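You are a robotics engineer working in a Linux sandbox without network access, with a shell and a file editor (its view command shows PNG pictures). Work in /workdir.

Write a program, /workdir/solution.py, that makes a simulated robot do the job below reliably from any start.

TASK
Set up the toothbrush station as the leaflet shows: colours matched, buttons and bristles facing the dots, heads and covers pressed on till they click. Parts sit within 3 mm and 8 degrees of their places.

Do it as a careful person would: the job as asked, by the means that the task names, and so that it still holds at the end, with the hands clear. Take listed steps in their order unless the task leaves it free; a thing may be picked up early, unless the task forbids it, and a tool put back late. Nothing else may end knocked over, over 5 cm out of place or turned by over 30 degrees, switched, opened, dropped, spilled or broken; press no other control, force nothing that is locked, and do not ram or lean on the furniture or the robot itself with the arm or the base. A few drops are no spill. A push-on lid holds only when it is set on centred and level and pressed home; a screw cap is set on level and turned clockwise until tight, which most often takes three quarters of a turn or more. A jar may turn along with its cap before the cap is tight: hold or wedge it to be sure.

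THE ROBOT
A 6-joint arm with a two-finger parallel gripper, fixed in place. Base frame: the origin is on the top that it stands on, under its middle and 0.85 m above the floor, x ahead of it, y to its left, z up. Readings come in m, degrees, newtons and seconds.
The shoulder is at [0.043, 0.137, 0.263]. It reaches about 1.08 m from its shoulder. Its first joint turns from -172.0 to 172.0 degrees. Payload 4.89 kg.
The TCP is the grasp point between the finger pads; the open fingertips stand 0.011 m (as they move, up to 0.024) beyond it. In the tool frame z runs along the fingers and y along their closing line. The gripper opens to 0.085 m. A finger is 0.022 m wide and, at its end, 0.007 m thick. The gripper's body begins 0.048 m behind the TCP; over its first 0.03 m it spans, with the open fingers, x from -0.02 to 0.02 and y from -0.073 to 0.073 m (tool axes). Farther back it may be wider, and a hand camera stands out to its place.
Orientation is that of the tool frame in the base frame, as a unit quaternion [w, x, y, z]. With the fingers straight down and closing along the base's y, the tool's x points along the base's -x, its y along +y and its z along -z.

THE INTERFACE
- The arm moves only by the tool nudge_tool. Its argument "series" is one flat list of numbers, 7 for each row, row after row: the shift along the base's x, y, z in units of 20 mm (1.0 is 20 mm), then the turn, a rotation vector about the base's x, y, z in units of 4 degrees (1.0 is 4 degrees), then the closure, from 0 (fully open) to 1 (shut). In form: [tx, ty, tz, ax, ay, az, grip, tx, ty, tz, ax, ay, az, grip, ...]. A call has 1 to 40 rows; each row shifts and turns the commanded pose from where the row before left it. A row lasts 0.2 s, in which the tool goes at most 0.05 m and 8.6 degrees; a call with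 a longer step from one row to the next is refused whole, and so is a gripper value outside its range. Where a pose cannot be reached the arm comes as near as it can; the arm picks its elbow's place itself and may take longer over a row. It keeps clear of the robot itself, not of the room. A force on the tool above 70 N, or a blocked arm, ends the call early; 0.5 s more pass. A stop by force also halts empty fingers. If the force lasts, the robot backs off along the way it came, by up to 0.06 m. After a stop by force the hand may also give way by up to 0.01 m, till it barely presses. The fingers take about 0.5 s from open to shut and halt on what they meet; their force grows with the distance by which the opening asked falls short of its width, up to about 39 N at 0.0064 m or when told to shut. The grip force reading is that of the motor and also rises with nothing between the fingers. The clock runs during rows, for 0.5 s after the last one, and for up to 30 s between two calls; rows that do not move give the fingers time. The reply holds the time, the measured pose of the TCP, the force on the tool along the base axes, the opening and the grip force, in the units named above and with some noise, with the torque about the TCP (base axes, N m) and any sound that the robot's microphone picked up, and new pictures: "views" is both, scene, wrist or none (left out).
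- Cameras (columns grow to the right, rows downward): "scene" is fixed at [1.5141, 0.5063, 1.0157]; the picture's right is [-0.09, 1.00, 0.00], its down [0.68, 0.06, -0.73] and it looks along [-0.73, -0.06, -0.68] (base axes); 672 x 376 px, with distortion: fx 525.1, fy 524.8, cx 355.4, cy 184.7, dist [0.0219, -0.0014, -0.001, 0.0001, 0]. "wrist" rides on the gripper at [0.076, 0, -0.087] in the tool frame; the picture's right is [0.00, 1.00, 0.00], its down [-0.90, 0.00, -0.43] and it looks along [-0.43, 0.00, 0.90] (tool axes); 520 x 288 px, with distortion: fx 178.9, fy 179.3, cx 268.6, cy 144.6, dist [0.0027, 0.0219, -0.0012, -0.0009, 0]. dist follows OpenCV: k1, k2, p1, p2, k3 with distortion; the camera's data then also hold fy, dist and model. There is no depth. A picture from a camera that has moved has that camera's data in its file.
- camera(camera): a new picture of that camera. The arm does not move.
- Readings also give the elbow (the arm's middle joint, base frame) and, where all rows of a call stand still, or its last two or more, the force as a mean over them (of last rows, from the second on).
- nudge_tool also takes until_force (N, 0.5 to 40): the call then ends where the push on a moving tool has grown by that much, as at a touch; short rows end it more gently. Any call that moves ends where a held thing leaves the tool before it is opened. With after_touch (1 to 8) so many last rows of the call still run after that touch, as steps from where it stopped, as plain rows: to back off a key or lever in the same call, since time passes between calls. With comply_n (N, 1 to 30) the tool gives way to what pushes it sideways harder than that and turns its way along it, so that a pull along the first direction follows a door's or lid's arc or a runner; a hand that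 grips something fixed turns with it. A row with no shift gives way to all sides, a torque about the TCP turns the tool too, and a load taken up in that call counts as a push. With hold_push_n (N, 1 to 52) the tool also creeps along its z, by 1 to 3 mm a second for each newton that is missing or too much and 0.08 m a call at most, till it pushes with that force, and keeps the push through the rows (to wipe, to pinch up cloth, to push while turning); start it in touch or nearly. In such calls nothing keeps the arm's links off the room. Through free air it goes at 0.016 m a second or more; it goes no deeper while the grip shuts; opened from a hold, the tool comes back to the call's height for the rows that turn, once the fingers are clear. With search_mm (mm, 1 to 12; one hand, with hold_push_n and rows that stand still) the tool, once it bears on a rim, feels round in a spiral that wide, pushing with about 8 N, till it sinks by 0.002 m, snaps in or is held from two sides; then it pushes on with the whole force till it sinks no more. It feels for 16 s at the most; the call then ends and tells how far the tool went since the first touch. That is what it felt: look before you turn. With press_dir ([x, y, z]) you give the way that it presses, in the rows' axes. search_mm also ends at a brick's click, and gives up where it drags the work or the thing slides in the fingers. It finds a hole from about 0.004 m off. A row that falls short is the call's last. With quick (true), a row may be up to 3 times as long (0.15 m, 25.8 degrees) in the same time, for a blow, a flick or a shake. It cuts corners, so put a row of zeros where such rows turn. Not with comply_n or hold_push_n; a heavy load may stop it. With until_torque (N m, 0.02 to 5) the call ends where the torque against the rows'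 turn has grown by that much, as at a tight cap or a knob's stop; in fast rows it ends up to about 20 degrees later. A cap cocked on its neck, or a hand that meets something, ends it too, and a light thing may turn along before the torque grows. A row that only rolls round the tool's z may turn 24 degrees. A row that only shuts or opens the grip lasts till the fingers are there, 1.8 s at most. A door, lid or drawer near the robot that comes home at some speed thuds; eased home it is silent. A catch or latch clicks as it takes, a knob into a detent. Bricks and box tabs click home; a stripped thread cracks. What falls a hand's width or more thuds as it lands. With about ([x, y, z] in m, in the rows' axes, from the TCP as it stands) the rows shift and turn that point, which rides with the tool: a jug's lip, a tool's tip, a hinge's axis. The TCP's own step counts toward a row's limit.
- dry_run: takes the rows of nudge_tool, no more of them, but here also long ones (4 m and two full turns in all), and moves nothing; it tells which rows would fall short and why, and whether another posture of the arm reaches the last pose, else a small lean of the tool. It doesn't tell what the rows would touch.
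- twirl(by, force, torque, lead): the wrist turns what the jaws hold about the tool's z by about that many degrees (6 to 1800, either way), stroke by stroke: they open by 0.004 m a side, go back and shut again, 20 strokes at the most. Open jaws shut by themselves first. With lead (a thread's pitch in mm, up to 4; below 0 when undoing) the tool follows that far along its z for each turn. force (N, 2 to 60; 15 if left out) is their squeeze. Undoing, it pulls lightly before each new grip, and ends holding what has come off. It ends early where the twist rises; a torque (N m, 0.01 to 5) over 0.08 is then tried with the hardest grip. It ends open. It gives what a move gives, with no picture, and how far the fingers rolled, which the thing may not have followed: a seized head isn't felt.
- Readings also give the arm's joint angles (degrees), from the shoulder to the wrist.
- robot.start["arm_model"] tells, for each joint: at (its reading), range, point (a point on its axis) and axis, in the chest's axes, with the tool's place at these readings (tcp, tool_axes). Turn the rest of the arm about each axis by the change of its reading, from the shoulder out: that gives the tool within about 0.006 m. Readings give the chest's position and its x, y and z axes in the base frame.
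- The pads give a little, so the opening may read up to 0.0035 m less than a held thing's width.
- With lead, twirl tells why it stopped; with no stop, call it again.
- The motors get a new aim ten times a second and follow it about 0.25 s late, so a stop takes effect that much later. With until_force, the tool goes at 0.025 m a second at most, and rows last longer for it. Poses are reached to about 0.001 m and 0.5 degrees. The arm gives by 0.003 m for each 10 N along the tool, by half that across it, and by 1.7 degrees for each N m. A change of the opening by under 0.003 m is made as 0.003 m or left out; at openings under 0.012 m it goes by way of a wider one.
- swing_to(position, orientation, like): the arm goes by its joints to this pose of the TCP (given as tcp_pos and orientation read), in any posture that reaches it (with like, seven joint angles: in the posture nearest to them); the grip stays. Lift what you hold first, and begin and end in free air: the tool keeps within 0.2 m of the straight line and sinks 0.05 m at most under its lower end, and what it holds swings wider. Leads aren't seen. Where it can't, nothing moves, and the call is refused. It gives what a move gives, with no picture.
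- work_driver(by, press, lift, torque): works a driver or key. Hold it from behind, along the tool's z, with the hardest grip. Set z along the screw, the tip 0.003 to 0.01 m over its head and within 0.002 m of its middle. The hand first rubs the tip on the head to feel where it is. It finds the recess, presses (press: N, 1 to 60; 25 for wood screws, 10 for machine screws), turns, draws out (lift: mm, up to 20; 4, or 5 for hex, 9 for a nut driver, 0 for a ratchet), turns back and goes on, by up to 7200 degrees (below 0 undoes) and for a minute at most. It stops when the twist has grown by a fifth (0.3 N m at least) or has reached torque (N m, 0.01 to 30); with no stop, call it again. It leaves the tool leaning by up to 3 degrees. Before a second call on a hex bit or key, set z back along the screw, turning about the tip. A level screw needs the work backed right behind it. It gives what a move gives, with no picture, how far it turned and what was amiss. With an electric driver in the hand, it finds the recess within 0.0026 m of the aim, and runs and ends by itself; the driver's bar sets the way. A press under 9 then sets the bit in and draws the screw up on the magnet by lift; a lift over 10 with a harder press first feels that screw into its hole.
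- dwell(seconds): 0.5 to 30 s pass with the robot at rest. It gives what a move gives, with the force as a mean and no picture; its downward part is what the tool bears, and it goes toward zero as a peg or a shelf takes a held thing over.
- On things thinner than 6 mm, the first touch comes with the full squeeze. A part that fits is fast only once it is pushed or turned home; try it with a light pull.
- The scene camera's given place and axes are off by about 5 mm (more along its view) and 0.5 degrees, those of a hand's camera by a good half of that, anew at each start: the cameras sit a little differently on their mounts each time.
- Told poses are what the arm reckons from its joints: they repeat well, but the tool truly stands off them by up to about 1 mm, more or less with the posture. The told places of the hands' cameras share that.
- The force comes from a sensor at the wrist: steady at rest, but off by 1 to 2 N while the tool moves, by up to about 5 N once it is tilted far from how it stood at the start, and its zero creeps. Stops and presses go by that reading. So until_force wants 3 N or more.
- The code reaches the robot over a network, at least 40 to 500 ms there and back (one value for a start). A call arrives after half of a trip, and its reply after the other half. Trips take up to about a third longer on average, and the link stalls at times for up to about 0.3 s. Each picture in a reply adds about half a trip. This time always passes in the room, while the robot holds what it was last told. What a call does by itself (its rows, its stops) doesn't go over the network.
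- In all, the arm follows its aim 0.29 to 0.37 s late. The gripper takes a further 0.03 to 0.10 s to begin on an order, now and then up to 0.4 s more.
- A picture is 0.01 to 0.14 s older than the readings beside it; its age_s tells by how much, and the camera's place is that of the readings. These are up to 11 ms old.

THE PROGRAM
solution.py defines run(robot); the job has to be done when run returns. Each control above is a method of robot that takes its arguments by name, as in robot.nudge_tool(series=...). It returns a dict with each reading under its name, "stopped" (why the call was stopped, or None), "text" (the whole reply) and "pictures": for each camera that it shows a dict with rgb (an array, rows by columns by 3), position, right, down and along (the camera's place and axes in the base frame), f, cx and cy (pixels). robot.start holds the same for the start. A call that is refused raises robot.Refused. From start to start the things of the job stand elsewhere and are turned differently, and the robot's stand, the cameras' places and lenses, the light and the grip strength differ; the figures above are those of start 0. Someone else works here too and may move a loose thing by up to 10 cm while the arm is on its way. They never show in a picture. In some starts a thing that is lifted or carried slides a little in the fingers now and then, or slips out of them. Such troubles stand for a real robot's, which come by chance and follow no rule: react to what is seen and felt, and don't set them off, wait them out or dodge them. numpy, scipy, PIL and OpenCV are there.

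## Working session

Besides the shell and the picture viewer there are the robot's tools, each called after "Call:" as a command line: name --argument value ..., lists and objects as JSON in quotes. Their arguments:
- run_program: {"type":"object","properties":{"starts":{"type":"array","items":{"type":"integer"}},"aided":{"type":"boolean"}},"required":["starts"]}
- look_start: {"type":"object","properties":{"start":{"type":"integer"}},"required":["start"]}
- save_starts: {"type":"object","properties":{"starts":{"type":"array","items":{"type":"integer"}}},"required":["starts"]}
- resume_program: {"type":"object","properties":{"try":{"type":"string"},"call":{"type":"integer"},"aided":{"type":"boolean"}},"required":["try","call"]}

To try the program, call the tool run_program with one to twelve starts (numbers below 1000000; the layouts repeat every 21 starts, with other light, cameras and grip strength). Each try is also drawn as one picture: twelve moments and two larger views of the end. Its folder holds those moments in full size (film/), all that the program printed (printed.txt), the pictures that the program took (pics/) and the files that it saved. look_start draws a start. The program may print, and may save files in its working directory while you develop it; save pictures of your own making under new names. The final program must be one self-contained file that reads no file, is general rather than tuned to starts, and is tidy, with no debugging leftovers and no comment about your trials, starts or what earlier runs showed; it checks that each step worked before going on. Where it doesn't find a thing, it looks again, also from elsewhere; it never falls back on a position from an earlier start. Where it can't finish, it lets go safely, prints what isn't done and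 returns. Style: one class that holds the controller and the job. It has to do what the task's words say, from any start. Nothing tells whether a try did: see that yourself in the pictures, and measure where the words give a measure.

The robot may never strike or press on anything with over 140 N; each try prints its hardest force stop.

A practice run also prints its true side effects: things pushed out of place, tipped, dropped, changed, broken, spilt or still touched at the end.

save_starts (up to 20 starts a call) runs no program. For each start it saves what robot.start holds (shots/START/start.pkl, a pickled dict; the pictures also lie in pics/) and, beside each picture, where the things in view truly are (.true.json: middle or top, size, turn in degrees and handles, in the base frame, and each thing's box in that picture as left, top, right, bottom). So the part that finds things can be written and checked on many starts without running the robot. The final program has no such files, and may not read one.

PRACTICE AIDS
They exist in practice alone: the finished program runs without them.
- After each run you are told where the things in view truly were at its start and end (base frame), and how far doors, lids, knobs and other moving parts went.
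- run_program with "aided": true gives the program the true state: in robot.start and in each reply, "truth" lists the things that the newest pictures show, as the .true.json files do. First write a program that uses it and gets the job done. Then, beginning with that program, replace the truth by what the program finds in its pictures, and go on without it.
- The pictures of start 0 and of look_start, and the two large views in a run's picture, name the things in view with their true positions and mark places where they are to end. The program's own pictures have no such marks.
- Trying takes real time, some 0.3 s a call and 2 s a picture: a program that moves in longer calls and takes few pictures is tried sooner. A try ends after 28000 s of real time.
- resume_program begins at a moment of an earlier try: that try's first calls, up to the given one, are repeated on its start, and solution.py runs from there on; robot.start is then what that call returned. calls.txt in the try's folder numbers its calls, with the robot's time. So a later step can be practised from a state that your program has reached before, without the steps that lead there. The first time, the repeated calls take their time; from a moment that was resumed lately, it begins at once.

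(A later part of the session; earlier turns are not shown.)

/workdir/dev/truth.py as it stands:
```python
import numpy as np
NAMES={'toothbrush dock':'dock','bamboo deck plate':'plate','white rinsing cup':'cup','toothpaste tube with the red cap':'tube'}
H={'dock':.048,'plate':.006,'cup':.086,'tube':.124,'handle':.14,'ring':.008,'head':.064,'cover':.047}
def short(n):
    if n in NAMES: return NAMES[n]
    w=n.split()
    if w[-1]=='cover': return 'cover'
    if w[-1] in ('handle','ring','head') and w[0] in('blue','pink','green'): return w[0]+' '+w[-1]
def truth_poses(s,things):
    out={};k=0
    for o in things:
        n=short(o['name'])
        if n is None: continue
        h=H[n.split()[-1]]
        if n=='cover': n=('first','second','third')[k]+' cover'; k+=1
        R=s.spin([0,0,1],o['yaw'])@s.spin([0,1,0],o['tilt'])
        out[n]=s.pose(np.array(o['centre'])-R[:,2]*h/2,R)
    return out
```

```bash
cd /workdir && cat src/50_see.py src/60_job.py
```

```text
    # ------------------------------------------------------------------ measuring

    def survey(self):
        """Find the leaflet, which tells how the bench runs, and then all the things of the job."""
        scene = self.robot.start["pictures"]["scene"]
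        eye, along = np.array(scene["position"]), np.array(scene["along"])
        centre = eye - along * eye[2] / along[2]
        self.bench = self.upright(centre, self.bearing(centre)) @ self.pose([0, 0.11, 0])
        block = lambda left, front, right, back, top: (
            self.bench @ self.pose([(left + right) / 2, (front + back) / 2, top / 2]),
            np.array([right - left, back - front, top]) / 2, False)
        self.fixtures["clutter"] = [block(-0.35, -0.3, 0.6, 0.4, 0.3)]
        self.shift(max(0.36 - self.tool[2, 3], 0) * UP)
        for u in (-0.05, -0.2, 0.1):
            views = self.visit(self.pose(self.apply(self.bench, [u, -0.15, 0.45]), self.hand(self.heading(self.bench) + 90, -10)))
            if views:
                self.balance(views[0])
                leaflet = self.detect("leaflet", views, (-0.35, -0.25, 0.35, 0.25))
                if leaflet:
                    break
        else:
            raise Setback("the leaflet is not to be seen")
        self.bench = leaflet.pose
        self.fixtures["leaflet"] = [(self.bench @ LEAFLET @ self.pose([0, 0.152, -0.006]), np.array([0.213, 0.156, 0.008]), False)]
        clutter = [block(-0.55, 0.02, -0.21, 0.4, 0.16), block(-0.55, 0.22, 0.8, 0.4, 0.22), block(-0.8, 0.28, 0.8, 0.6, 1.2)]
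        self.fixtures["clutter"] = clutter + [block(*BENCH, 0.15)]
        self.find_all(views + self.overview())
        self.fixtures["clutter"] = clutter
        self.calibrate()

    def visit(self, tool):
        """The picture from a tool pose, in a list that is empty if the hand can't go there."""
        free = self.clearance(self.solve(tool[None]), self.gap, load=self.load()).min() > 0.014
        return [self.snap()] if free and self.travel(tool, rest=4) else []

    def overview(self, seen=()):
        """Pictures along the whole bench: from the front, or else from other sides than those seen."""
        front = self.unit(UP - 0.5 * self.bench[:3, 1])
        places = sorted((self.apply(self.bench, [u, -0.08, 0]) for u in (-0.27, -0.04, 0.19, 0.38)),
                        key=lambda place: np.linalg.norm(place - self.tool[:3, 3]))
        return [view for place in places
                for view in self.look(place, 1, (-0.06, 0, 0.25), seen=seen, leans=(0, 15, 30),
                                      prefer=lambda rays: -3 * rays @ (UP if seen else front))]

    def around(self, point, reach):
        """The part of the bench round a point."""
        middle = np.clip(self.apply(np.linalg.inv(self.bench), point)[:2], BENCH[:2], BENCH[2:])
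        return np.r_[np.maximum(middle - reach, BENCH[:2]), np.minimum(middle + reach, BENCH[2:])]

    def find_all(self, views):
        """Find every thing in the pictures of the bench, looking again for what they don't show."""
        def find(name, *areas):
            for again in (False, True):
                if again:
                    views.extend(self.overview(seen=views))
                for area in (*areas, BENCH):
                    fit = self.detect(name, views, area)
                    if fit:
                        self.poses[name] = fit.pose
                        return fit.pose
            raise Setback("the " + name + " is not to be seen")

        find("dock")
        plate = find("plate")
        self.fit_camera(views)
        handles = [find(colour + " handle")[:3, 3] for colour in COLOURS]
        rack = np.median(handles, axis=0) - 0.058 * self.bench[:3, 1]
        for name, middle in (("rack", rack), ("tray", self.apply(plate, [0.042, 0.036, 0]))):
            fit = self.detect(name, views, self.around(middle, 0.04))
            if fit:
                self.poses[name] = fit.pose
        for name in ORDER:
            if name not in self.poses:
                find(name, *[self.around(rack, 0.1)] * (self.kind(name) in ("ring", "head")))

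    def fit_camera(self, views):
        """Fit the dock, the plate and the seat of the hand's camera together; gives the lesser share found."""
        for reach in (0.009, 0.003):
            fits = self.fit({name: (self.poses[name], np.eye(3), (0.02, 0.02, 0.0001, 0.1, 0.1, 10))
                             for name in ("dock", "plate")}, views, reach, True)
            self.poses.update({name: fit.pose for name, fit in fits.items()})
            for view in views:
                view.maps.pop("free hand", None)
        return min(fit.share for fit in fits.values())

    def calibrate(self):
        """Find how the hand's camera really sits, from close pictures of the dock and the plate."""
        stations = [("plate", 0.1, 0), ("dock", 0.22, 90)] + [("dock", 0.11, azimuth) for azimuth in (90, 0, -90, 180)]
        for _ in range(3):
            views = []
            for name, height, azimuth in stations:
                for change in (0, 25, -25, 50, -50):
                    rotation = self.hand(self.heading(self.bench) + azimuth + change)
                    view = self.visit(self.pose(self.poses[name][:3, 3] + height * UP, rotation))
                    if view:
                        views += view
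                        break
            mount = self.mount
            if self.fit_camera(views) > 0.75:
                return
            self.mount = mount
            for name in ("dock", "plate"):
                self.locate(name)
        raise Setback("the hand's camera can't be checked against the dock and the plate")

    def inspect(self, name, count=2, seen=()):
        """Close pictures of a thing, from the sides that tell most about it."""
        T, kind = self.poses[name], self.kind(name)
        spot = (0.02, 0, 0.06) if kind in ("ring", "head", "cover") else (0.01, 0, 0.09)
        if self.held == "plate":
            spot = (0.03, 0.17, 0.13)
        prefer = None
        if 30 < self.tilt(T) < 150:
            prefer = lambda rays: 4 * np.abs(rays @ T[:3, 2])
        elif kind in ("handle", "head", "tube"):
            prefer = lambda rays: 4 * np.maximum(rays @ T[:3, 1], -0.6)
        return self.look(self.middle(name, T), count, spot, (name,), seen, prefer=prefer)

    def gone(self, name, view):
        """Whether a picture has a good view of a thing's place and does not show it there."""
        fit = self.settle_on(name, self.poses[name], [view])
        return fit.count > 40 and fit.share < 0.6 * self.enough(name)

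    def examine(self, name, views):
        """Measure a thing near where it is believed to be; False if the pictures don't show it there."""
        if name in self.done and self.kind(name) == "handle":
            fit = self.refine(name, self.poses[name], views, (0.002, 0.002, 0.0001, 0.5, 0.5, 0.3), reach=0.004)
        else:
            fit = self.settle_on(name, self.poses[name], views)
        if fit.share < self.enough(name):
            return False
        self.update(name, fit.pose)
        return True

    def recheck(self, name):
        """Measure again the thing that a part is set on or through; search for the station if it has moved."""
        carrier = self.carrier(name)
        if carrier == "dock" or not self.examine(carrier, self.inspect(carrier)):
            self.locate("dock" if name == "plate" else "plate")

    def update(self, name, T):
        """Note a thing's new pose. The fitted plate stands for the dock, and what is set on it goes along."""
        if name == "plate" and name in self.done:
            change = T @ np.linalg.inv(self.poses[name])
            if np.abs(self.apply(change - np.eye(4), self.apply(T, np.array(PINS)))).max() > 0.0015:
                self.poses.update({part: change @ self.poses[part] for part in self.done})
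            self.poses["dock"] = T @ self.pose([0, 0, -SEATS["plate"][1]])
        self.poses[name] = T

    def locate(self, name):
        """Measure a thing from close by, and search for it if it is not where it was. Gives the pictures."""
        seen = []
        for _ in range(5):
            if name not in self.lost:
                views = self.inspect(name)
                fit = self.orient(name, self.poses[name], views)
                if fit.share > self.enough(name) and fit.margin < 0.06:
                    views += self.inspect(name, seen=views)
                    fit = self.orient(name, fit.pose, views)
                if fit.share > self.enough(name):
                    self.update(name, fit.pose)
                    self.faith[name] = min(fit.margin, 0.1)
                    return views
                self.lost.add(name)
                if seen:
                    self.decoys.append((name, self.middle(name, self.poses[name])))
            self.faith.pop(name, None)
            seen = seen + self.overview(seen)
            fit = self.detect(name, seen, self.around(self.poses[name][:3, 3], 0.14)) or self.detect(name, seen, BENCH)
            if fit:
                self.update(name, fit.pose)
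                self.lost.remove(name)
        raise Setback("the " + name + " is not to be found")

    # -------------------------------------------------------------------- the job

    def run(self):
        try:
            self.survey()
            for name in ORDER:
                if self.kind(name) == "handle" and not any(self.kind(part) == "handle" for part in self.done):
                    for cover in COVERS:
                        if self.tilt(self.poses[cover]) > 30:
                            self.persist(self.stand_up, cover)
                self.persist(self.install, name)
                self.done.append(name)
        except (Setback, self.robot.Refused) as trouble:
            print("Stopped:", trouble)
        self.withdraw()
        left = [name for name in ORDER if name not in self.done]
        print("Not done: " + ", ".join(left) if left else "The toothbrush station is set up.")

    def persist(self, step, name):
        """Repeat a step until it finds its work done, clearing up after each setback."""
        setbacks, troubled = 0, False
        for rounds in range(14):
            try:
                if troubled:
                    self.recover()
                troubled = False
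                if step(name, rounds):
                    return
            except (Setback, self.robot.Refused) as trouble:
                self.trace("SETBACK", name, trouble)
                print("Setback:", trouble)
                setbacks, troubled = setbacks + 1, True
                if setbacks > 6:
                    break
        raise Setback("the " + name + " could not be put in its place")

    def install(self, name, rounds):
        """Look at a part and, unless it is in its place, bring it one move nearer to that."""
        kind = self.kind(name)
        self.set_gap(0.085)
        if SEATS[kind][0] != "dock" and self.off_seat(name)[0] > 0.015:
            self.recheck(name)
        views = self.locate(name)
        distance, turn = self.off_seat(name)
        if kind not in PRESSED and distance < 0.003 and turn < min(4 + rounds / 2, 6.5):
            return True
        if kind in PRESSED and distance < 0.016 and turn < 6.5:
            self.press_top(name)
            return name in self.clicked
        options = self.plan_fitting(name, kind in ROUND)
        if not options and kind in ("handle", "tube"):
            options = self.plan_fitting(name, True)
        if options:
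            grasp, end = options[0]
            self.take(name, grasp, views)
            self.insert(name, np.linalg.inv(self.seat(name)) @ end)
        else:
            self.restage(name, views)
        return name in self.clicked

    def stand_up(self, name, rounds):
        """Look at a part and, unless it stands upright, bring it one move nearer to that."""
        self.set_gap(0.085)
        views = self.locate(name)
        if self.tilt(self.poses[name]) < 30:
            return True
        self.restage(name, views)
        return False

    def off_seat(self, name):
        """How far a part is from its place: distance and degrees."""
        off = np.linalg.inv(self.seat(name)) @ self.poses[name]
        return np.linalg.norm(off[:3, 3]), max(self.tilt(off), 0 if self.kind(name) in ROUND else abs(self.heading(off)))

    def restage(self, name, views):
        """Stand a part at a free spot, or else lay it there so that it can be stood up next."""
        spots = self.free_spots(name)
        for plan, spot in product((self.plan_standing, self.plan_laying), spots):
            options = plan(name, spot)
            if options:
                grasp, end = options[0]
                self.take(name, grasp, views)
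                return self.set_down(end)
        raise Setback("the hand can't get at the " + name)

    def recover(self):
        """Set down what is still held, open the hand and draw it back."""
        if self.held and not self.holding():
            self.poses[self.held] = self.upright(self.tool[:3, 3] * [1, 1, 0])
            self.lost.add(self.held)
            self.held = None
        if self.held:
            self.park()
        else:
            self.set_gap(max(self.gap, self.grasp.opening if self.grasp else 0))
            self.shift(0.04 * UP, until_force=10)

    def withdraw(self):
        """End with the hand empty and clear of everything."""
        try:
            if self.held:
                self.recover()
            self.travel(self.pose(self.apply(self.bench, [-0.1, -0.2, 0.4]), self.hand(self.heading(self.bench) + 90)))
        except (Setback, self.robot.Refused) as trouble:
            print("The hand could not be drawn back:", trouble)
```

```bash
cd /workdir && cat src/30_vision.py
```

```text
    def balance(self, view):
        """Take the worktop, the brightest wide thing in view, for white."""
        light = self.linear(view.rgb).reshape(-1, 3)[view.rgb.max(2).ravel() < 250]
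        light = light[light.sum(1) > np.percentile(light.sum(1), 80)]
        self.white = np.median(light / light[:, 1:2], axis=0)

    @staticmethod
    def linear(rgb):
        return (rgb.astype(np.float32) / 255) ** 2.2

    def project(self, view, points):
        """Pixels of points; far outside the picture for what the camera cannot see."""
        eye = view.told @ self.mount
        local = (points - eye[:3, 3]) @ eye[:3, :3]
        depth = np.maximum(local[..., 2], 1e-3)
        x, y = np.clip(local[..., 0] / depth, -3, 3), np.clip(local[..., 1] / depth, -3, 3)
        k1, k2, p1, p2, k3 = view.dist
        r = x * x + y * y
        gain = 1 + r * (k1 + r * (k2 + r * k3))
        pixels = np.stack([x * gain + 2 * p1 * x * y + p2 * (r + 2 * x * x),
                           y * gain + p1 * (r + 2 * y * y) + 2 * p2 * x * y], -1) * view.focal + view.centre
        return np.where(local[..., 2:] > 0.02, pixels, -1e3)

    @staticmethod
    def sample(image, pixels, outside=0.0):
        grid = pixels.astype(np.float32).reshape(-1, pixels.shape[-2], 2)
        values = cv2.remap(image, grid, None, cv2.INTER_LINEAR, borderValue=outside)
        return values.reshape(pixels.shape[:-1] + image.shape[2:])

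    def layer(self, view, key):
        """A map worked out from a picture, kept for further use."""
        if key not in view.maps:
            what, _, paint = key.partition(" ")
            view.maps[key] = np.float32(getattr(self, what + "_map")(view, paint))
        return view.maps[key]

    def light_map(self, view, blur):
        light = self.linear(view.rgb) / self.white
        return cv2.GaussianBlur(light / np.percentile(light[..., 1], 85), (0, 0), float(blur))

    def free_map(self, view, what):
        """Where the hand, or its load, leaves the view free."""
        free = np.ones(view.rgb.shape[:2], np.float32)
        balls = self.hand_balls(view.gap) if what == "hand" else view.load
        if balls is not None:
            centres = self.apply(view.tool, balls[:, :3])
            eye = view.told @ self.mount
            depths = (centres - eye[:3, 3]) @ eye[:3, 2]
            for pixel, depth, radius in zip(self.project(view, centres), depths, balls[:, 3]):
                if depth > 0.04 and radius < 0.04:
                    cv2.circle(free, tuple(int(v) for v in pixel), int(view.focal[0] * (radius + 0.003) / depth + 2), 0, -1)
        return free

    def match_map(self, view, paint):
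        """How much each pixel looks like a paint, from 0 to 1."""
        if paint == "cover":
            return cv2.morphologyEx(self.layer(view, "match clear"), cv2.MORPH_OPEN, np.ones((5, 5)))
        light = self.layer(view, "light 1.3" if paint == "clear" else "light 0.6") + 0.012
        a, b = np.log(light[..., 0] / light[..., 1]), np.log(light[..., 2] / light[..., 1])
        ramp = lambda value, low, high: np.clip((value - low) / (high - low), 0, 1)
        if paint == "dark":
            return ramp(-light[..., 1], -0.42, -0.26) * ramp(-np.hypot(a, b), -0.8, -0.5)
        if paint == "shade":
            return ramp(np.log(light[..., 1]), -3.5, 0.3)
        if paint == "pale":
            return ramp(light[..., 1], 0.15, 0.35) * ramp(-np.hypot(a - 0.02, b + 0.03), -0.2, -0.1)
        if paint == "clear":
            plausible = ramp(b, -0.08, 0.0) * ramp(-b, -0.36, -0.26) * ramp(a, -0.42, -0.3) * ramp(light[..., 1], 0.22, 0.34)
            unclipped = ramp(-cv2.GaussianBlur(np.float32(view.rgb[..., 0]), (0, 0), 1.3), -252, -248)
            return ramp(-a - 0.7 * b, 0.0, 0.11) * ramp(-a, 0.02, 0.08) * plausible * unclipped
        hue, least, _ = PAINTS[paint]
        off = np.abs(self.wrap(np.degrees(np.arctan2(b, a)) - hue))
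        return ramp(np.hypot(a, b), 0.6 * least, 1.3 * least) * ramp(-off, -26, -16)

    def edge_map(self, view, paint):
        """A map that drops at the border of a paint."""
        tone = cv2.GaussianBlur(self.layer(view, "light 0.1") ** (1 / 2.2), (0, 0), 0.6)
        if paint.startswith("not "):
            return -self.layer(view, "edge " + paint[4:])
        if paint == "clear":
            return np.dstack([self.layer(view, "match clear"), 2.2 * np.log(tone[..., 1] + 0.02)])
        if paint in PAINTS:
            return tone @ np.float32(PAINTS[paint][2])
        return tone.mean(2) * (-1 if paint == "dark" else 1)

    # -------------------------------------------------------------- part outlines

    def lathe(self, rows, place=np.eye(4), box=None):
        """Edges of a turned or box-like shape. A row is (z, radius or half sizes, paint of the face that follows)."""
        corners = [np.r_[np.broadcast_to(size, 2), z] for z, size, _ in rows]
        profile, paints, sharp = [], [], []
        for a, b, (_, _, paint) in zip(corners, corners[1:], rows):
            n = int(np.ceil(max(abs(b[2] - a[2]) / 0.003, 1)))
            profile += list(np.linspace(a, b, n, endpoint=False))
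            paints += [paint] * n
            sharp += [True] + [False] * (n - 1)
        profile, paints = np.array(profile + corners[-1:]), np.array(paints)
        if box:
            u, v = (np.linspace(-1, 1, n, endpoint=False) for n in box)
            loop = np.vstack([np.c_[u, -u ** 0], np.c_[v ** 0, v], np.c_[-u, u ** 0], np.c_[-v ** 0, -v]])
        else:
            angles = np.linspace(0, 2 * np.pi, 40, endpoint=False)
            loop = np.c_[np.cos(angles), np.sin(angles)]
        here = self.apply(place, profile[:, None] * np.c_[loop, np.ones(len(loop))])
        ahead = np.roll(here, -1, 1)
        centre = (here[:-1] + here[1:] + ahead[:-1] + ahead[1:]) / 4
        normal = self.unit(np.cross(ahead[:-1] - here[1:], ahead[1:] - here[:-1]))
        paint = np.repeat(paints[:, None], len(loop), 1)
        faces = (centre, normal, paint)
        lengthwise = [(here[:-1] + here[1:]) / 2, here[1:] - here[:-1],
                      *(np.stack([f, np.roll(f, 1, 1)], 2) for f in faces)]
        round_it = [part[sharp[1:]] for part in [(here + ahead)[1:-1] / 2, (ahead - here)[1:-1],
                                                 *(np.stack([f[:-1], f[1:]], 2) for f in faces)]]
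        edges = [np.concatenate([a.reshape(-1, *a.shape[2:]), b.reshape(-1, *b.shape[2:])])
                 for a, b in zip(lengthwise, round_it)]
        return edges, (np.linalg.inv(place), profile, bool(box))

    def shapes(self, name):
        """The painted shapes of a part. No edge is taken from a face painted '' or from beside one painted 'mute'."""
        kind, colour = self.kind(name), name.split()[0]
        at = lambda x, y, z=0.0: self.pose([x, y, z])
        facing = lambda y, z, lean=0.0: self.pose([0, y, z], self.spin([1, 0, 0], 90 - lean))
        slab = lambda half, z, paint, side: [(0, 0, "mute"), (0, half, side), (z, half, paint), (z, 0, "")]
        label = lambda half, paint: [(0, half, ""), (0.0001, half, paint), (0.0001, 0, "")]
        bore = lambda r, z, depth, paint, wall: [(z, r + 0.003, paint), (z, r, wall), (z - depth, r, "")]
        if kind == "dock":
            return [self.lathe(slab((0.0998, 0.0623), 0.034, "dark", "mute"), box=(30, 20))] + [
                self.lathe(bore(r, 0.034, 0.002, "bright", ""), at(x, y)) for x, y, r in WELLS.values()]
        if kind == "plate":
            return [self.lathe(slab((0.1, 0.0625), 0.006, "wood", "mute"), box=(30, 20))] + [
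                self.lathe(bore(r, 0.006, 0.003, "wood", "mute"), at(x, y)) for x, y, r in WELLS.values()]
        if kind in ("rack", "tray"):
            return [self.lathe(slab(BULK[kind][0][2:], 0.011, "dark", "dark"), box=(30, 24))]
        if kind == "leaflet":
            return [self.lathe(slab((0.056, 0.035), 0.0002, "wood", ""), LEAFLET @ at(*LEAFLET_PANEL), box=(16, 10))]
        if kind == "cup":
            return [self.lathe([(0, 0, "any"), (0, 0.0245, "any"), (0.0858, 0.0285, "bright"), (0.0858, 0.0255, ""),
                                (0.004, 0.0215, ""), (0.004, 0, "")])]
        if kind == "tube":
            return [self.lathe([(0, 0, ""), (0, 0.0138, "mute"), (0.016, 0.0138, "red"), (0.0285, 0.0138, "any"),
                                (0.05, (0.0159, 0.0132), "any"), (0.08, (0.0184, 0.0097), "any"),
                                (0.1, (0.02, 0.0053), "any"), (0.125, (0.0215, 0.0004), "any"), (0.125, 0, "")]),
                    self.lathe(label((0.012, 0.018), "red"), facing(-0.0114, 0.0655, 6.8), box=(8, 12))]
        if kind == "handle":
            return [self.lathe([(0, 0, ""), (0, 0.012, ""), (0.003, 0.0132, "mute"), (0.028, 0.0133, colour),
                                (0.076, 0.0131, colour), (0.095, 0.0124, colour), (0.1122, 0.0104, colour),
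                                (0.1122, 0.0059, ""), (0.121, 0.0059, ""), (0.121, 0.0017, ""), (0.14, 0.0017, ""),
                                (0.14, 0, "")]),
                    self.lathe(label((0.0056, 0.0225), "not " + colour), facing(-0.0111, 0.068), box=(4, 14))]
        if kind == "ring":
            return [self.lathe([(0, 0.008, colour), (0, 0.01, ""), (0.008, 0.01, colour), (0.008, 0.0063, ""),
                                (0, 0.0063, colour), (0, 0.008, "")])]
        if kind == "head":
            return [self.lathe([(0, 0, ""), (0, 0.0068, ""), (0.0035, 0.0068, colour), (0.0162, 0.0068, "any"),
                                (0.02, 0.0068, "any"), (0.038, 0.0035, "any"), (0.049, 0.0034, ""), (0.052, 0.0034, ""),
                                (0.052, 0, "")]),
                    self.lathe(slab(0.0063, 0.005, "", ""), facing(0.0037, 0.0576)),
                    self.lathe([(0, 0, ""), (0, 0.0056, colour), (0.0058, 0.0056, colour), (0.0058, 0, "")],
                               facing(-0.0013, 0.0576))]
        return [self.lathe([(0, 0, "clear"), (0, 0.0125, "clear"), (0.042, 0.0129, "clear"), (0.045, 0.0117, "clear"),
                            (0.047, 0.009, "clear"), (0.047, 0, "")])]

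    def model(self, name):
        if name not in self.models:
            edges, bodies = zip(*self.shapes(name))
            self.models[name] = [np.concatenate(parts) for parts in zip(*edges)], bodies
        return self.models[name]

    def inside(self, name, points):
        """Which points, in the part's frame, lie within its round shapes."""
        hit = np.zeros(points.shape[:-1], bool)
        for inverse, profile, is_box in [] if name in ("dock", "plate") else self.model(name)[1]:
            if is_box:
                continue
            p = self.apply(inverse, points)
            top = np.argmax(profile[:, 2]) + 1
            within = lambda wall, margin: sum((p[..., k] / np.maximum(
                np.interp(p[..., 2], wall[:, 2], wall[:, k], 0, 0) + margin, 1e-6)) ** 2 for k in (0, 1)) < 1
            hollow = within(profile[:top - 1:-1], 0.0003) if self.kind(name) in ("ring", "cup") else False
            hit |= within(profile[:top], -0.0004) & ~np.array(hollow)
        return hit

    def outline(self, name, T, view):
        """The borders of a part's paints that a picture should show: points, pixels, outward directions, paints."""
        points, tangents, centres, normals, paints = self.model(name)[0]
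        eye = (view.told @ self.mount)[:3, 3]
        local_eye = self.apply(np.linalg.inv(T), eye)
        front = np.einsum("nkj,nj->nk", normals, local_eye - points) > 0
        shown = np.where(front, paints, "")
        rank = (shown != "") * 1 + ((shown != "") & (shown != "any"))
        keep = np.flatnonzero((shown[:, 0] != shown[:, 1]) & (shown != "mute").all(1))
        side = rank[keep].argmax(1)
        points, tangents, paints = points[keep], self.unit(tangents[keep]), shown[keep, side]
        inward = self.unit(centres[keep, side] - points)
        rays = points[:, None] + self.unit(local_eye - points)[:, None] * np.geomspace(0.0015, 0.09, 16)[:, None]
        hidden = self.inside(name, rays).any(1)
        hidden |= (self.distance(self.apply(T, rays[:, ::2]), (name, "rack", "tray", "clutter")) < -0.0015).any(1)
        pixels, along, within = (self.project(view, self.apply(T, points + d)) for d in (0, 2e-4 * tangents, 2e-4 * inward))
        outward = self.unit((along - pixels)[:, ::-1] * [1, -1])
        outward *= np.sign(((pixels - within) * outward).sum(1))[:, None]
        points = self.apply(T, points)
        in_tool = self.apply(np.linalg.inv(view.tool), points)
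        free = (np.abs(in_tool[:, 1]) < view.gap / 2 + 0.001) & (in_tool[:, 2] > -0.025) & (name == self.held)
        if len(points):
            free |= self.sample(self.layer(view, "free hand"), pixels) > 0.99
            free &= (self.sample(self.layer(view, "free load"), pixels) > 0.99) | (name == self.held)
        use = free & ~hidden & (pixels > 5).all(1) & (pixels < np.array(view.rgb.shape[1::-1]) - 6).all(1)
        use &= np.linalg.norm(along - pixels, axis=1) > 0.25 * 2e-4 * view.focal[0] / np.linalg.norm(points - eye, axis=1)
        return points[use], pixels[use], outward[use], paints[use]

    # -------------------------------------------------------------------- fitting

    def find_edges(self, view, pixels, outward, paints, reach):
        """How far out (pixels) each border really lies, and how far that can be trusted."""
        steps = np.arange(-reach - 1, reach + 1.01, 0.5)
        grid = pixels[:, None] + steps[:, None] * outward[:, None]
        sideways = outward[:, None, ::-1] * [1, -1]
        offsets, trust = np.zeros(len(pixels)), np.zeros(len(pixels))
        for paint in set(paints):
            these = paints == paint
            image = self.layer(view, "edge " + paint)
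            values = sum(self.sample(image, grid[these] + k * sideways[these]) for k in (-1, 0, 1)) / 3
            drop = values[:, :-2] - values[:, 2:]
            if paint == "any":
                drop = np.abs(drop)
            elif paint == "clear":
                drop = np.maximum(drop[..., 0] + 0.02, 0) * (0.03 + np.minimum(np.abs(drop[..., 1]), 0.15))
            best = np.clip((drop * np.exp(-0.5 * (steps[1:-1] / (reach + 0.5)) ** 2)).argmax(1), 1, drop.shape[1] - 2)
            before, peak, after = (drop[np.arange(len(best)), best + k] for k in (-1, 0, 1))
            fine = np.clip((before - after) / np.minimum(2 * (before + after - 2 * peak), -1e-9), -1, 1)
            offsets[these] = steps[best + 1] + 0.5 * fine
            floor = {"clear": 0.003, "bright": 0.008}.get(paint, 0.015)
            trust[these] = np.clip(peak / max(0.6 * np.median(peak), floor), 0, 1) ** 2 * (0.4 if paint == "any" else 1)
        return offsets, trust

    def fit(self, parts, views, reach=0.005, calibrate=False):
        """Fit outlines to pictures. parts: name -> (pose, axes, leeway along and about these axes).

        Gives each name its pose, the share of its outline that was found, and the number of outline points."""
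        names = list(parts)
        poses = {name: parts[name][0].copy() for name in names}
        leeway = np.concatenate([np.array(parts[name][2]) * np.repeat([1, np.pi / 180], 3) for name in names]
                                + [[0.004] * 3 + [0.007] * 3] * calibrate)
        total, shares = np.zeros(len(leeway)), {}
        for narrow in (1, 1, 0.7, 0.5, 0.35, 0.25, 0.2, 0.15):
            rows, offsets, weights, scales = [], [], [], []
            for k, name in enumerate(names):
                axes, found = parts[name][1], []
                pivot = self.middle(name, poses[name])
                for view in views:
                    points, pixels, outward, paints = self.outline(name, poses[name], view)
                    if len(points) < 4:
                        continue
                    eye = view.told @ self.mount
                    pull = np.stack([((self.project(view, points + d) - pixels) * outward).sum(1)
                                     for d in 1e-5 * np.eye(3)], 1) / 1e-5
                    span = np.round(2 * max(narrow * reach * np.median(np.linalg.norm(pull, axis=1)), 2)) / 2
                    offset, trust = self.find_edges(view, pixels, outward, paints, span)
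                    row = np.zeros((len(points), len(leeway)))
                    row[:, 6 * k:6 * k + 6] = np.hstack([pull @ axes, np.cross(points - pivot, pull) @ axes])
                    if calibrate:
                        row[:, -6:] = -np.hstack([pull @ eye[:3, :3], np.cross(points - eye[:3, 3], pull) @ eye[:3, :3]])
                    rows.append(row * leeway)
                    offsets.append(offset)
                    weights.append(trust * min(1, 60 / len(points)))
                    scales.append(np.full(len(points), 0.3 * span))
                    found.append((np.abs(offset) < 1.1) & (trust > 0.2))
                count = sum(map(len, found))
                shares[name] = (np.concatenate(found).mean() if count >= 20 else 0.0), count
            if not rows:
                break
            rows, offsets, weights, scales = map(np.concatenate, (rows, offsets, weights, scales))
            step = np.zeros(len(leeway))
            for k in range(6):
                weight = weights / (1 + ((offsets - rows @ step) / (scales * max(1, 4 - 1.5 * k))) ** 2)
                step = np.linalg.solve(rows.T @ (rows * weight[:, None]) + np.eye(len(step)),
                                       rows.T @ (offsets * weight) - total)
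            total += step
            step = (step * leeway).reshape(-1, 6)
            for name, move in zip(names, step):
                axes, pivot = parts[name][1], self.middle(name, poses[name])
                turn = Rotation.from_rotvec(axes @ move[3:]).as_matrix()
                poses[name] = self.pose(pivot + axes @ move[:3] - turn @ pivot, turn) @ poses[name]
            if calibrate:
                self.mount = self.mount @ self.pose(step[-1, :3], Rotation.from_rotvec(step[-1, 3:]).as_matrix())
        return {name: SimpleNamespace(pose=poses[name], share=shares[name][0], count=shares[name][1]) for name in names}

    def middle(self, name, T):
        return self.apply(T, [0, 0, max(row[1] for row in BULK[self.kind(name)]) / 2])

    def refine(self, name, T, views, leeway, axes=np.eye(3), reach=0.005):
        return self.fit({name: (T, axes, leeway)}, views, reach)[name]
```

```bash
cd /workdir && cat src/35_find.py dev/foot_dev.py dev/off.py dev/ed.py dev/devtools.py
```

```text
    # ------------------------------------------------------------------ searching

    def probes(self, name):
        """Groups of points in and round a thing, with the paint that they show (weight over 0) or do not show."""
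        kind, colour = self.kind(name), name.split()[0]
        axis = lambda *heights: [(0, 0, z) for z in heights]
        circle = lambda r, *heights, n=8: [(r * np.cos(a), r * np.sin(a), z) for z in heights
                                           for a in np.linspace(0, 2 * np.pi, n, endpoint=False)]
        frame = lambda x, y, z: [(x * i, y * j, z) for i in np.linspace(-1, 1, 7) for j in np.linspace(-1, 1, 5)
                                 if max(abs(i), abs(j)) == 1]
        if kind == "dock":
            return [(frame(0.092, 0.055, 0.034) + frame(0.05, 0.02, 0.034), "dark", 1), (frame(0.125, 0.087, 0.016), "dark", -1)]
        if kind == "plate":
            return [(frame(0.095, 0.057, 0.006), "wood", 1), (frame(0.11, 0.073, 0.006), "wood", -0.6),
                    ([(x, y, 0.006) for x, y, _ in WELLS.values()], "wood", -0.4)]
        if kind == "leaflet":
            panel = lambda x, y: self.apply(LEAFLET, np.array(frame(x, y, 0)) + [*LEAFLET_PANEL, 0])
            return [(panel(0.05, 0.029), "wood", 1), (panel(0.066, 0.045), "wood", -1)]
        if kind in ("rack", "tray"):
            x, y = BULK[kind][0][2:]
            return [(frame(x - 0.008, y - 0.008, 0.008), "shade", -3), (frame(x + 0.012, y + 0.012, 0.008), "shade", 3)]
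        if kind == "cup":
            return [(circle(0.027, 0.0858, n=16), "shade", 6), (circle(0.0215, 0.0858, n=16), "shade", -4.5),
                    (circle(0.0325, 0.0858, n=16), "shade", -1.5)]
        if kind == "tube":
            return [(circle(0.007, 0.022), "red", 1), (circle(0.024, 0.022), "red", -0.6), ([(0, -0.011, 0.065)], "red", 0.2),
                    (axis(0.1, 0.115), "pale", 0.2)]
        if kind == "handle":
            return [(axis(0.035, 0.045, 0.095, 0.105) + circle(0.009, 0.07, 0.1), colour, 1), (circle(0.025, 0.07, 0.1), colour, -0.8)]
        if kind == "ring":
            return [(circle(0.008, 0.008), colour, 1), (axis(0.008), colour, -0.3), (circle(0.016, 0.008), colour, -0.8)]
        if kind == "head":
            return [(axis(0.01), colour, 0.5), ([(0, -0.0045, 0.058)], colour, 0.7), (axis(0.035), "pale", 0.2),
                    (circle(0.014, 0.058), colour, -0.7), (circle(0.014, 0.01), colour, -0.5)]
        return [(circle(0.007, 0.008, 0.0235, 0.039, n=4), "cover", 1), (circle(0.021, 0.012, 0.035), "cover", -0.5),
                (axis(-0.01, 0.057), "cover", -0.2)]

    def attitudes(self, name, rests):
        """The ways in which a thing may stand or lie on surfaces of these heights, in the bench's axes."""
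        kind = self.kind(name)
        if kind in ("rack", "tray", "leaflet"):
            return [self.upright([0, 0, 0], turn) for turn in range(-24, 25, 4)]
        if kind in ("dock", "plate"):
            heights = [0] if kind == "dock" else [0.003, 0.018, 0.034]
            return [self.upright([0, 0, z], turn) for z in heights for turn in range(0, 360, 6)]
        turns = range(0, 360, 45) if kind in ("head", "tube") else [0]
        standing = [self.upright([0, 0, z], turn) for z in rests for turn in turns]
        lying = [self.lying(name, [0, 0, z], self.spin(UP, turn) @ self.spin([0, 1, 0], 90))
                 for z in rests for turn in range(0, 360, 15)]
        return standing + lying

    def lying(self, name, spot, rotation):
        """The pose of a part that lies with its middle over a spot."""
        return self.pose(spot + BULK[self.kind(name)][0][2] * UP, rotation) @ self.pose(-self.middle(name, np.eye(4)))

    def scan(self, name, views, area, rests, count):
        """The likeliest poses of a thing within an area of the bench (left, front, right, back), by its paints."""
        step = 0.005 if self.kind(name) in ("dock", "plate", "leaflet", "rack", "tray") else 0.0025
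        attitudes, probes = self.attitudes(name, rests), self.probes(name)
        cells = [[np.round(self.apply(T, points) / [step, step, 0.004]).astype(int) for points, _, _ in probes] for T in attitudes]
        pad = max(np.abs(group[:, :2]).max() for groups in cells for group in groups)
        u, v = np.meshgrid(*(low + step * np.arange(-pad, int((high - low) / step) + pad)
                             for low, high in zip(area[:2], area[2:])))
        sights, slices = {}, {}

        def level(paint, k):
            if k not in sights:
                points = self.apply(self.bench, np.dstack([u, v, np.full(u.shape, 0.004 * k)])).astype(np.float32)
                pixels = [self.project(view, points) for view in views]
                sights[k] = [(p, self.sample(self.layer(view, "free hand") * self.layer(view, "free load"), p)
                              / ((points - view.told[:3, 3]) ** 2).sum(2)) for view, p in zip(views, pixels)]
            if (paint, k) not in slices:
                total = sum(w * self.sample(self.layer(view, "match " + paint), p) for view, (p, w) in zip(views, sights[k]))
                weight = sum(w for _, w in sights[k])
                slices[paint, k] = np.float32(np.where(weight > 0.1, total / (weight + 1e-6), 0.7 * (paint == "shade")))
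            return slices[paint, k]

        rows, columns = u.shape[0] - 2 * pad, u.shape[1] - 2 * pad
        scores = np.zeros((len(attitudes), rows, columns), np.float32)
        for score, groups in zip(scores, cells):
            for group, (_, paint, weight) in zip(groups, probes):
                for i, j, k in group:
                    score += weight / len(group) * level(paint, k)[pad + j:pad + j + rows, pad + i:pad + i + columns]
        found = []
        standing = np.array([self.tilt(T) < 30 for T in attitudes])
        for group in (np.flatnonzero(standing), np.flatnonzero(~standing)):
            best = scores[group].max(0, initial=0)
            j, i = np.nonzero((best == ndimage.maximum_filter(best, 9)) & (best > 0.12))
            for k in np.argsort(-best[j, i])[:20]:
                T = attitudes[group[scores[group, j[k], i[k]].argmax()]]
                found.append((best[j[k], i[k]], self.bench @ self.moved(T, [area[0] + i[k] * step, area[1] + j[k] * step, 0])))
        found.sort(key=lambda pair: -pair[0])
        return [(score, T) for score, T in found if self.vacant(name, T)][:count]

    def vacant(self, name, T):
        """Whether a part could be at a pose without being inside something else."""
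        if any(decoy == name and np.linalg.norm(self.middle(name, T) - place) < 0.02 for decoy, place in self.decoys):
            return False
        if self.kind(name) not in GRIPS:
            return True
        return self.distance(self.middle(name, T), (name, "rack", "tray", "clutter")) > 0.5 * BULK[self.kind(name)][0][2]

    def settle_on(self, name, T, views, slack=1.0):
        """Fit a thing's outline near a pose in which it stands or lies; slack is how doubtful that pose is."""
        if self.kind(name) not in GRIPS:
            return self.refine(name, T, views, (0.01, 0.01, 0.0001, 0.05, 0.05, 5), self.bench[:3, :3], 0.005 * slack)
        middle, lying = self.middle(name, T), 30 < self.tilt(T) < 150
        _, _, radius, *_ = BULK[self.kind(name)][0]
        hover = middle[2] - self.floor(middle) - (radius if lying else self.middle(name, np.eye(4))[2])
        grounded = hover < 0.007 and "tray" in self.poses
        T = self.moved(T, -hover * UP * grounded)
        leeway = (0.005, 0.005, 0.0015, 12, 2, 10) if lying else (0.005, 0.005, 0.0001 if grounded else 0.002, 0.5, 0.5, 12)
        fit = self.refine(name, T, views, leeway, self.spin(UP, self.bearing(T[:3, 2])), 0.004 * slack)
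        if self.kind(name) == "cover":
            fit.share *= min(1, self.tint(name, fit.pose, views) / 0.35)
        return fit

    def tint(self, name, T, views):
        """How strongly the pictures show a cover's tint where a pose puts it."""
        points = self.apply(T, self.probes(name)[0][0])
        tint, free = (np.array([self.sample(self.layer(view, key), self.project(view, points)) for view in views])
                      for key in ("match cover", "free hand"))
        return (tint * free).sum() / (free.sum() + 1e-6)

    def dome_odds(self, T, views):
        """Odds that a cover's dome is at the end that its pose says: its wall ends in a seam 7 mm short of there."""
        steps = 0
        for view in views:
            eye = self.apply(np.linalg.inv(T), view.told[:3, 3])
            z, angle = np.meshgrid(np.arange(-6, 101) / 2000, np.arctan2(eye[1], eye[0]) + np.linspace(-1, 1, 25))
            wall = self.apply(T, np.dstack([0.0128 * np.cos(angle), 0.0128 * np.sin(angle), z]))
            pixels = self.project(view, wall)
            seen = self.sample(self.layer(view, "free hand"), pixels).min(1) > 0.99
            if seen.sum() > 8:
                steps = steps + np.median(np.gradient(self.sample(np.float32(view.rgb), pixels[seen]), axis=1), axis=0)
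        steps = np.linalg.norm(steps + np.zeros((107, 3)), axis=1) + 0.1
        said, other = (np.minimum(edge[:13], edge[80:93]).max() for edge in (steps, steps[::-1]))
        return said / other

    def orient(self, name, T, views):
        """The best fit among the turns and ends-over of a thing that look much alike, with its margin over the rest."""
        kind = self.kind(name)
        turns = {"dock": 2, "plate": 2, "handle": 10, "head": 6, "tube": 8}.get(kind, 1)
        poses = [T @ self.upright([0, 0, 0], 360 * k / turns) for k in range(turns)]
        if kind in ("cover", "cup") or kind in ("handle", "head", "tube") and self.tilt(T) > 30:
            over = self.pose(2 * self.middle(name, np.eye(4)), self.spin([1, 0, 0], 180))
            poses += [pose @ over for pose in poses]
        fits = [self.settle_on(name, pose, views) for pose in poses]
        most = max(fit.count for fit in fits) + 1
        for fit in fits:
            fit.merit = (fit.share - 0.35) * fit.count / most
            if kind == "cover":
                fit.merit += np.log(self.dome_odds(fit.pose, views)) / 16
                fit.merit += self.faith.get(name, 0) * (fit.pose[:3, 2] @ self.poses.get(name, T)[:3, 2] > 0)
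        best = max(fits, key=lambda fit: fit.merit)
        others = [fit.merit for fit in fits if np.trace(fit.pose[:3, :3].T @ best.pose[:3, :3]) < 2.7]
        fit = self.settle_on(name, best.pose, views)
        fit.margin = best.merit - max(others, default=-1)
        return fit

    def enough(self, name):
        """The least share of a thing's outline that has to be found to believe in it."""
        return 0.6 if name in ("dock", "plate") else 0.45

    def detect(self, name, views, area):
        """Find a thing in pictures; None if nothing in the area looks enough like it."""
        fits = []
        for score, T in self.scan(name, views, area, (0.004,), 5):
            fit = self.settle_on(name, T, views, 1.8)
            fits.append((min(score, 0.8) + fit.share + 0.1 * (self.tilt(T) < 30), fit.pose))
        fits = [self.orient(name, T, views) for _, T in sorted(fits, key=lambda pair: -pair[0])[:2]]
        fits = [fit for fit in fits if fit.share > self.enough(name) and self.vacant(name, fit.pose)]
        return max(fits, key=lambda fit: fit.share + 0.1 * (self.tilt(fit.pose) < 30), default=None)


import sys, os, time, pickle, copy, traceback
sys.path.insert(0, '/workdir/dev')
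from devtools import *
from truth import truth_poses, short, H


class Dev(Station):
    def __init__(s, robot):
        s.log = open('dev.log', 'w'); s.true = {}; s.kept = []; s.raw = []; s.notes = []
        super().__init__(robot)
        s.learn(robot.start, 'start')

    def say(s, *a):
        print(f"[{s.robot.n} {s.reading['time_s']:.0f}s]", *a, file=s.log, flush=True)

    def learn(s, reply, why=''):
        s.fresh = set()
        for o in reply.get('truth') or []:
            n = short(o['name'])
            if n is None: continue
            c = np.array(o['centre'])
            if n == 'cover':
                known = [k for k in s.true if k.startswith('cover')]
                free = [k for k in known if k not in s.fresh]
                if why == 'start' or len(known) < 3 and min([np.linalg.norm(s.true[k][0] - c) for k in known] + [1]) > .02: n = f'cover{len(known)}'
                else:
                    n = min(free, key=lambda k: np.linalg.norm(s.true[k][0] - c))
                    if np.linalg.norm(s.true[n][0] - c) > .004 and getattr(s, 'lastcover', None) in free: n = s.lastcover
            if n in s.true and np.linalg.norm(s.true[n][0] - c) > .004 and n != getattr(s, 'touched', None) and not (n.startswith('cover') and 'cover' in str(getattr(s, 'touched', ''))):
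                s.say('!!! MOVED', n, (s.true[n][0] * 1000).round(), '->', (c * 1000).round(), o['yaw'], o['tilt']); s.notes.append('moved ' + n)
            s.true[n] = c, o['yaw'], o['tilt']; s.fresh.add(n)

    def err(s, name, T):
        k = s.kind(name)
        if k not in H: return ''
        m = s.apply(T, [0, 0, H[k] / 2])
        keys = [q for q in s.true if q.startswith('cover')] if k == 'cover' else [name] * (name in s.true)
        if not keys: return ''
        key = min(keys, key=lambda q: np.linalg.norm(s.true[q][0] - m)); c, yaw, tilt = s.true[key]
        if k == 'cover': s.nearcover = key
        y = '' if k in ROUND else f' y{s.wrap(s.heading(T) - yaw):.0f}'
        return f"err{((m - c) * 1000).round(1)}{y} t{s.tilt(T):.0f}/{tilt}" + ('' if key in s.fresh else ' (old)')

    def snap(s):
        r = s.robot.camera(camera='wrist'); s.learn(r); v = s.view_of(r['pictures']['wrist'])
        w = copy.copy(v); w.maps = {}; w.n = s.robot.n; w.truth = r.get('truth'); w.held = s.held; w.in_hand = s.in_hand; s.kept.append(w)
        return v

    def keep(s, tag):
        d = {k: v for k, v in s.__dict__.items() if k not in ('robot', 'models', 'log', 'kept')}
        pickle.dump(d, open(f'ck_{s.robot.n}.pkl', 'wb')); s.say('== ck', tag)
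        pickle.dump(s.kept, open(f'views_{s.robot.n}.pkl', 'wb')); s.kept = []

    def survey(s):
        if s.poses: return
        super().survey(); s.say('mount', d6(s, s.mount, np.eye(4)), 'bench', s.bench[:3, 3], s.heading(s.bench))
        for n, T in s.poses.items(): s.say('  found', n, s.err(n, T))

    def persist(s, step, name):
        if name in s.done: s.done.remove(name); return
        s.keep(step.__name__ + ' ' + name); super().persist(step, name)

    def detect(s, name, views, area):
        f = super().detect(name, views, area)
        if f is None or s.done: s.say('detect', name, f and (round(f.share, 2), f.count, s.err(name, f.pose)))
        return f

    def fit_camera(s, views):
        r = super().fit_camera(views); s.say('camera', len(views), round(r, 2), d6(s, s.mount, np.eye(4))); return r

    def orient(s, name, T, views):
        f = super().orient(name, T, views)
        if sys._getframe(1).f_code.co_name == 'locate': s.say('locate', name, len(views), f'share {f.share:.2f} n{f.count} margin {f.margin:.2f}', s.err(name, f.pose))
        return f

    def examine(s, name, views):
        r = super().examine(name, views); f = s.lastfit; s.say('examine', name, len(views), f'share {f.share:.2f} n{f.count}', s.err(name, f.pose))
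        return r

    def refine(s, *a, **k):
        s.lastfit = super().refine(*a, **k); return s.lastfit

    def gone(s, name, view):
        r = super().gone(name, view)
        if r or s.lastfit.share < .5: s.say('gone?', name, r, f'share {s.lastfit.share:.2f} n{s.lastfit.count}')
        return r

    def off_seat(s, name):
        r = super().off_seat(name)
        if r[0] < .015: s.say('off seat', name, f'{r[0] * 1000:.1f}mm {r[1]:.1f}deg')
        return r

    def take(s, name, grasp, views):
        s.touched = name; s.err(name, s.poses[name])
        if 'cover' in name: s.lastcover = getattr(s, 'nearcover', None)
        s.say('take', name, np.round(np.array(grasp.style[:2], float), 4), grasp.style[2:]); super().take(name, grasp, views); s.say('  gap', s.gap, s.reading['finger_force'])

    def push(s, force):
        z = s.tool[2, 3]; r = super().push(force); s.say('push', force, r, f'{(s.tool[2, 3] - z) * 1000:.1f}mm', s.reading.get('mean force'), s.reading['stopped'] or ''); return r

    def trace(s, what, name, *a):
        if what == 'load':
            f = a[0]; s.say('load', name, 'kept', s.err(name, s.tool @ s.in_hand), '| fit', s.err(name, f.pose), f'share {f.share:.2f} n{f.count}')
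        elif what == 'SETBACK': s.say('SETBACK', a[0], s.sounds); s.notes.append(str(a[0])[:90])
        elif what == 'touch': s.say('touch', name, f'{a[0] * 1000:.1f}')
        else: s.say(what, name, *a)

    def verdict(s):
        s.touched = 'cover'; r = s.robot.camera(camera='scene'); s.learn(r)
        if 'dock' not in s.true: return
        s.learn(s.robot.camera(camera='wrist'))
        c, yaw, _ = s.true['dock']; D = s.upright(c * [1, 1, 0], yaw); out = []
        for n in ORDER:
            k = s.kind(n); x, y, _ = WELLS.get(n if k not in ('ring', 'head', 'cover') else s.carrier(n), (0, 0, 0))
            want = s.apply(D, [x, y, SEATS[k][1] + .014 * (SEATS[k][0] != 'dock') + H[k] / 2])
            key = min((q for q in s.true if q.startswith('cover')), key=lambda q: np.linalg.norm(s.true[q][0] - want)) if k == 'cover' else n
            c, yw, tl = s.true[key]; e = np.linalg.norm(c - want) * 1000; a = 0 if k in ROUND else s.wrap(yw - yaw)
            out.append(f"{n[0] + k[:3]} {e:.1f}" + (f"/{a:.0f}" if k not in ROUND else '') + (f" t{tl}" if tl > 1 else '') + ('!!' if e > 2.9 or abs(a) > 7 or tl > 7 else ''))
        s.say('VERDICT', ' | '.join(out)); print(' | '.join(out))


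def run(robot):
    s = Dev(Logged(robot))
    if os.path.exists('/workdir/tmp/resume.txt') and robot.start['time_s'] > 0:
        restore(s, open('/workdir/tmp/resume.txt').read().strip()); s.robot.n = 1000
    try:
        s.run()
    except Exception:
        s.say(traceback.format_exc()); print(traceback.format_exc()[-600:])
    s.keep('end'); s.verdict(); print('notes', s.notes, 'cpu', round(time.process_time()))
import sys,pickle,glob,os,time,importlib.util,numpy as np,cv2
sys.path.insert(0,'/workdir/dev')
from truth import *
np.set_printoptions(precision=4,suppress=True,linewidth=170)
src=''.join(open(f).read() for f in sorted(glob.glob('/workdir/src/*.py')))
open('/workdir/tmp/sol.py','w').write(src); sys.path.insert(0,'/workdir/tmp')
import sol
class Fake:
    def __init__(s,start): s.start=start
def load(n):
    D=pickle.load(open(f'/workdir/runs/009_start{n}/data.pkl','rb'))
    st=pickle.load(open(f'/workdir/shots/{n}/start.pkl','rb'))
    s=sol.Station(Fake(st)); s.bench=D['bench']; D['P']=truth_poses(s,D['truth'])
    return s,D
SETS=(3,5,6,8,11,12,13,14)
def grid(ims,cols,out='/workdir/tmp/a.png'):
    h=max(i.shape[0] for i in ims); w=max(i.shape[1] for i in ims)
    ims=[cv2.copyMakeBorder(i if i.ndim==3 else np.dstack([i]*3),0,h-i.shape[0],0,w-i.shape[1],0) for i in ims]
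    while len(ims)%cols: ims.append(np.zeros_like(ims[0]))
    cv2.imwrite(out,np.vstack([np.hstack(ims[i:i+cols]) for i in range(0,len(ims),cols)])[:,:,::-1])
def crop(im,c,r,sc):
    im=cv2.copyMakeBorder(im,300,300,300,300,0); x,y=int(c[0])+300,int(c[1])+300
    return cv2.resize(im[y-r:y+r,x-r:x+r],None,fx=sc,fy=sc,interpolation=cv2.INTER_CUBIC)
def overlay(s,name,T,v,r=45,sc=4,c=None):
    c=s.project(v,s.middle(name,T)) if c is None else c
    im=crop(v.rgb,c,r,sc); P,px,n,pt=s.outline(name,T,v)
    for p,k in zip(px,pt):
        q=((p-[int(c[0])-r,int(c[1])-r]+.5)*sc-.5); cv2.circle(im,(int(q[0]*16),int(q[1]*16)),14,(255,255,0) if k!='any' else (255,0,0),-1,cv2.LINE_AA,4)
    return im
FLAT=(.02,.02,.0002,.1,.1,10)
def calib(s,D):
    s.balance(D['high'][0]); s.poses=dict(D['P'])
    vs=D['cal']+D['over'][1:3]+D['plate']
    r=s.fit({k:(D['P'][k],np.eye(3),FLAT) for k in('dock','plate')},vs,0.009,True)
    r=s.fit({k:(r[k].pose,np.eye(3),FLAT) for k in('dock','plate')},vs,0.003,True)
    for v in sum((v for v in D.values() if isinstance(v,list) and v and hasattr(v[0],'maps')),[]): v.maps={}
    return r
def err(s,T,G):
    return np.r_[(T[:3,3]-G[:3,3])*1000,s.wrap(s.heading(T)-s.heading(G)),s.tilt(T)]
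def run_state(d,ck=None):
    """Station as it was at a checkpoint of a dev run, and all views of the run"""
    n=int(d.split('start')[-1].strip('/'))%21
    st=pickle.load(open(f'/workdir/shots/{n}/start.pkl','rb')); s=sol.Station(Fake(st))
    num=lambda f:int(f.split('_')[-1][:-4])
    cks=sorted(glob.glob(d+'/ck_*.pkl'),key=num); k=cks[0] if ck is None else f'{d}/ck_{ck}.pkl'
    stand=s.fixtures['stand']; lim=s.limits; s.__dict__.update(pickle.load(open(k,'rb'))); s.fixtures['stand']=stand; s.limits=lim
    V=sum((pickle.load(open(f,'rb')) for f in sorted(glob.glob(d+'/views_*.pkl'),key=num)),[])
    return s,V
def locates(d,kinds):
    """(name, views, true pose) of each logged locate"""
    import re
    s,V=run_state(d); out=[]
    for l in open(d+'/dev.log'):
        m=re.match(r'\[(\d+) \d+s\] locate (.*?) (\d) share',l)
        if m and s.kind(m.group(2)) in kinds:
            vs=[v for v in V if v.n<=int(m.group(1))][-int(m.group(3)):]; name=m.group(2)
            P=truth_poses(s,vs[-1].truth)
            if name in P: out.append((name,vs,P[name],l.strip()))
    return s,out
def sub(f,a,b,all=False):
    f='/workdir/'+f; t=open(f).read(); assert t.count(a)>=1,(f,a)
    assert all or t.count(a)==1,(f,a,t.count(a))
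    open(f,'w').write(t.replace(a,b))
def method(f,name,new):
    """replace a whole method (with decorators kept) by new text"""
    import re
    f='/workdir/'+f; t=open(f).read(); m=re.search(r'    def %s\(.*?(?=\n    (def |@|# ---)|\Z)'%name,t,re.S); assert m,name
    open(f,'w').write(t[:m.start()]+new.strip('\n')+('\n' if new.strip() else '')+t[m.end()+(0 if new.strip() else 1):])
import numpy as np,pickle,time,sys
from truth import *
np.set_printoptions(precision=1,suppress=True,linewidth=200)
def setup(s,P):
    s.poses=P; hd=round(s.heading(P['plate'])/45)*45; c=sum(P[k+' ring'][:3,3] for k in ('blue','pink','green'))/3; B=s.upright([0,0,0],hd)
    v=(c@B[:3,1]+P['plate'][:3,3]@B[:3,1])/2+0.085; u=(P['plate'][:3,3]@B[:3,0]+c@B[:3,0])/2-0.675
    s.bench=s.upright(s.apply(B,[u,v,0]),hd)
    s.fixtures['leaflet']=[(s.bench@s.pose([.68,.165,.135],s.spin([1,0,0],-26)),np.array([.225,.015,.16]),False)]
    s.fixtures['clutter']=[(s.bench@s.pose([.3,.25,.08]),np.array([.17,.16,.08]),False)]
    P['tray']=P['plate']@s.pose([.042,.035,0]); P['tray'][2,3]=0
    P['rack']=s.upright(c*[1,1,0],s.heading(P['blue ring']))@s.pose([0,.06,0]); P['dock'][2,3]=0
def d6(s,A,B):
    """A relative to B, mm and degrees, in B's axes"""
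    from scipy.spatial.transform import Rotation
    D=np.linalg.inv(B)@A; return np.r_[D[:3,3]*1000,Rotation.from_matrix(D[:3,:3]).as_rotvec(degrees=True)]
class Logged:
    def __init__(s,r): s.r=r; s.start=r.start; s.Refused=r.Refused; s.n=0; s.f=open('calls.log','w'); s.last=None
    def __getattr__(s,k):
        def call(**a):
            x=getattr(s.r,k)(**a); s.n+=1; s.last=x
            if k=='camera': print(s.n,'cam',file=s.f,flush=True); return x
            known=('time_s','tcp_pos','orient','ft_','finger_','joint','elbow','chest','mean force','stopped')
            extra=[l for l in x['text'].splitlines() if not l.startswith(known)]
            print(s.n,x['time_s'],len(a.get('series',[]))//7,{q:v for q,v in a.items() if q!='series'} or '',x['tcp_pos'],'F',x['ft_force'],x.get('mean force',''),'g',x['finger_gap'],x['finger_force'],(x['stopped'] or '')[:70],extra or '',file=s.f,flush=True)
            return x
        return call
def save(s,n,tag=''):
    pickle.dump({k:v for k,v in s.__dict__.items() if k not in('robot','models') and not callable(v)},open(f'ck_{n}.pkl','wb')); print(f'[{n}] {tag}')
def restore(s,path):
    d=pickle.load(open(path,'rb'))
    for k in('reading','tool','gap'): d.pop(k,None)
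    s.__dict__.update(d)
```

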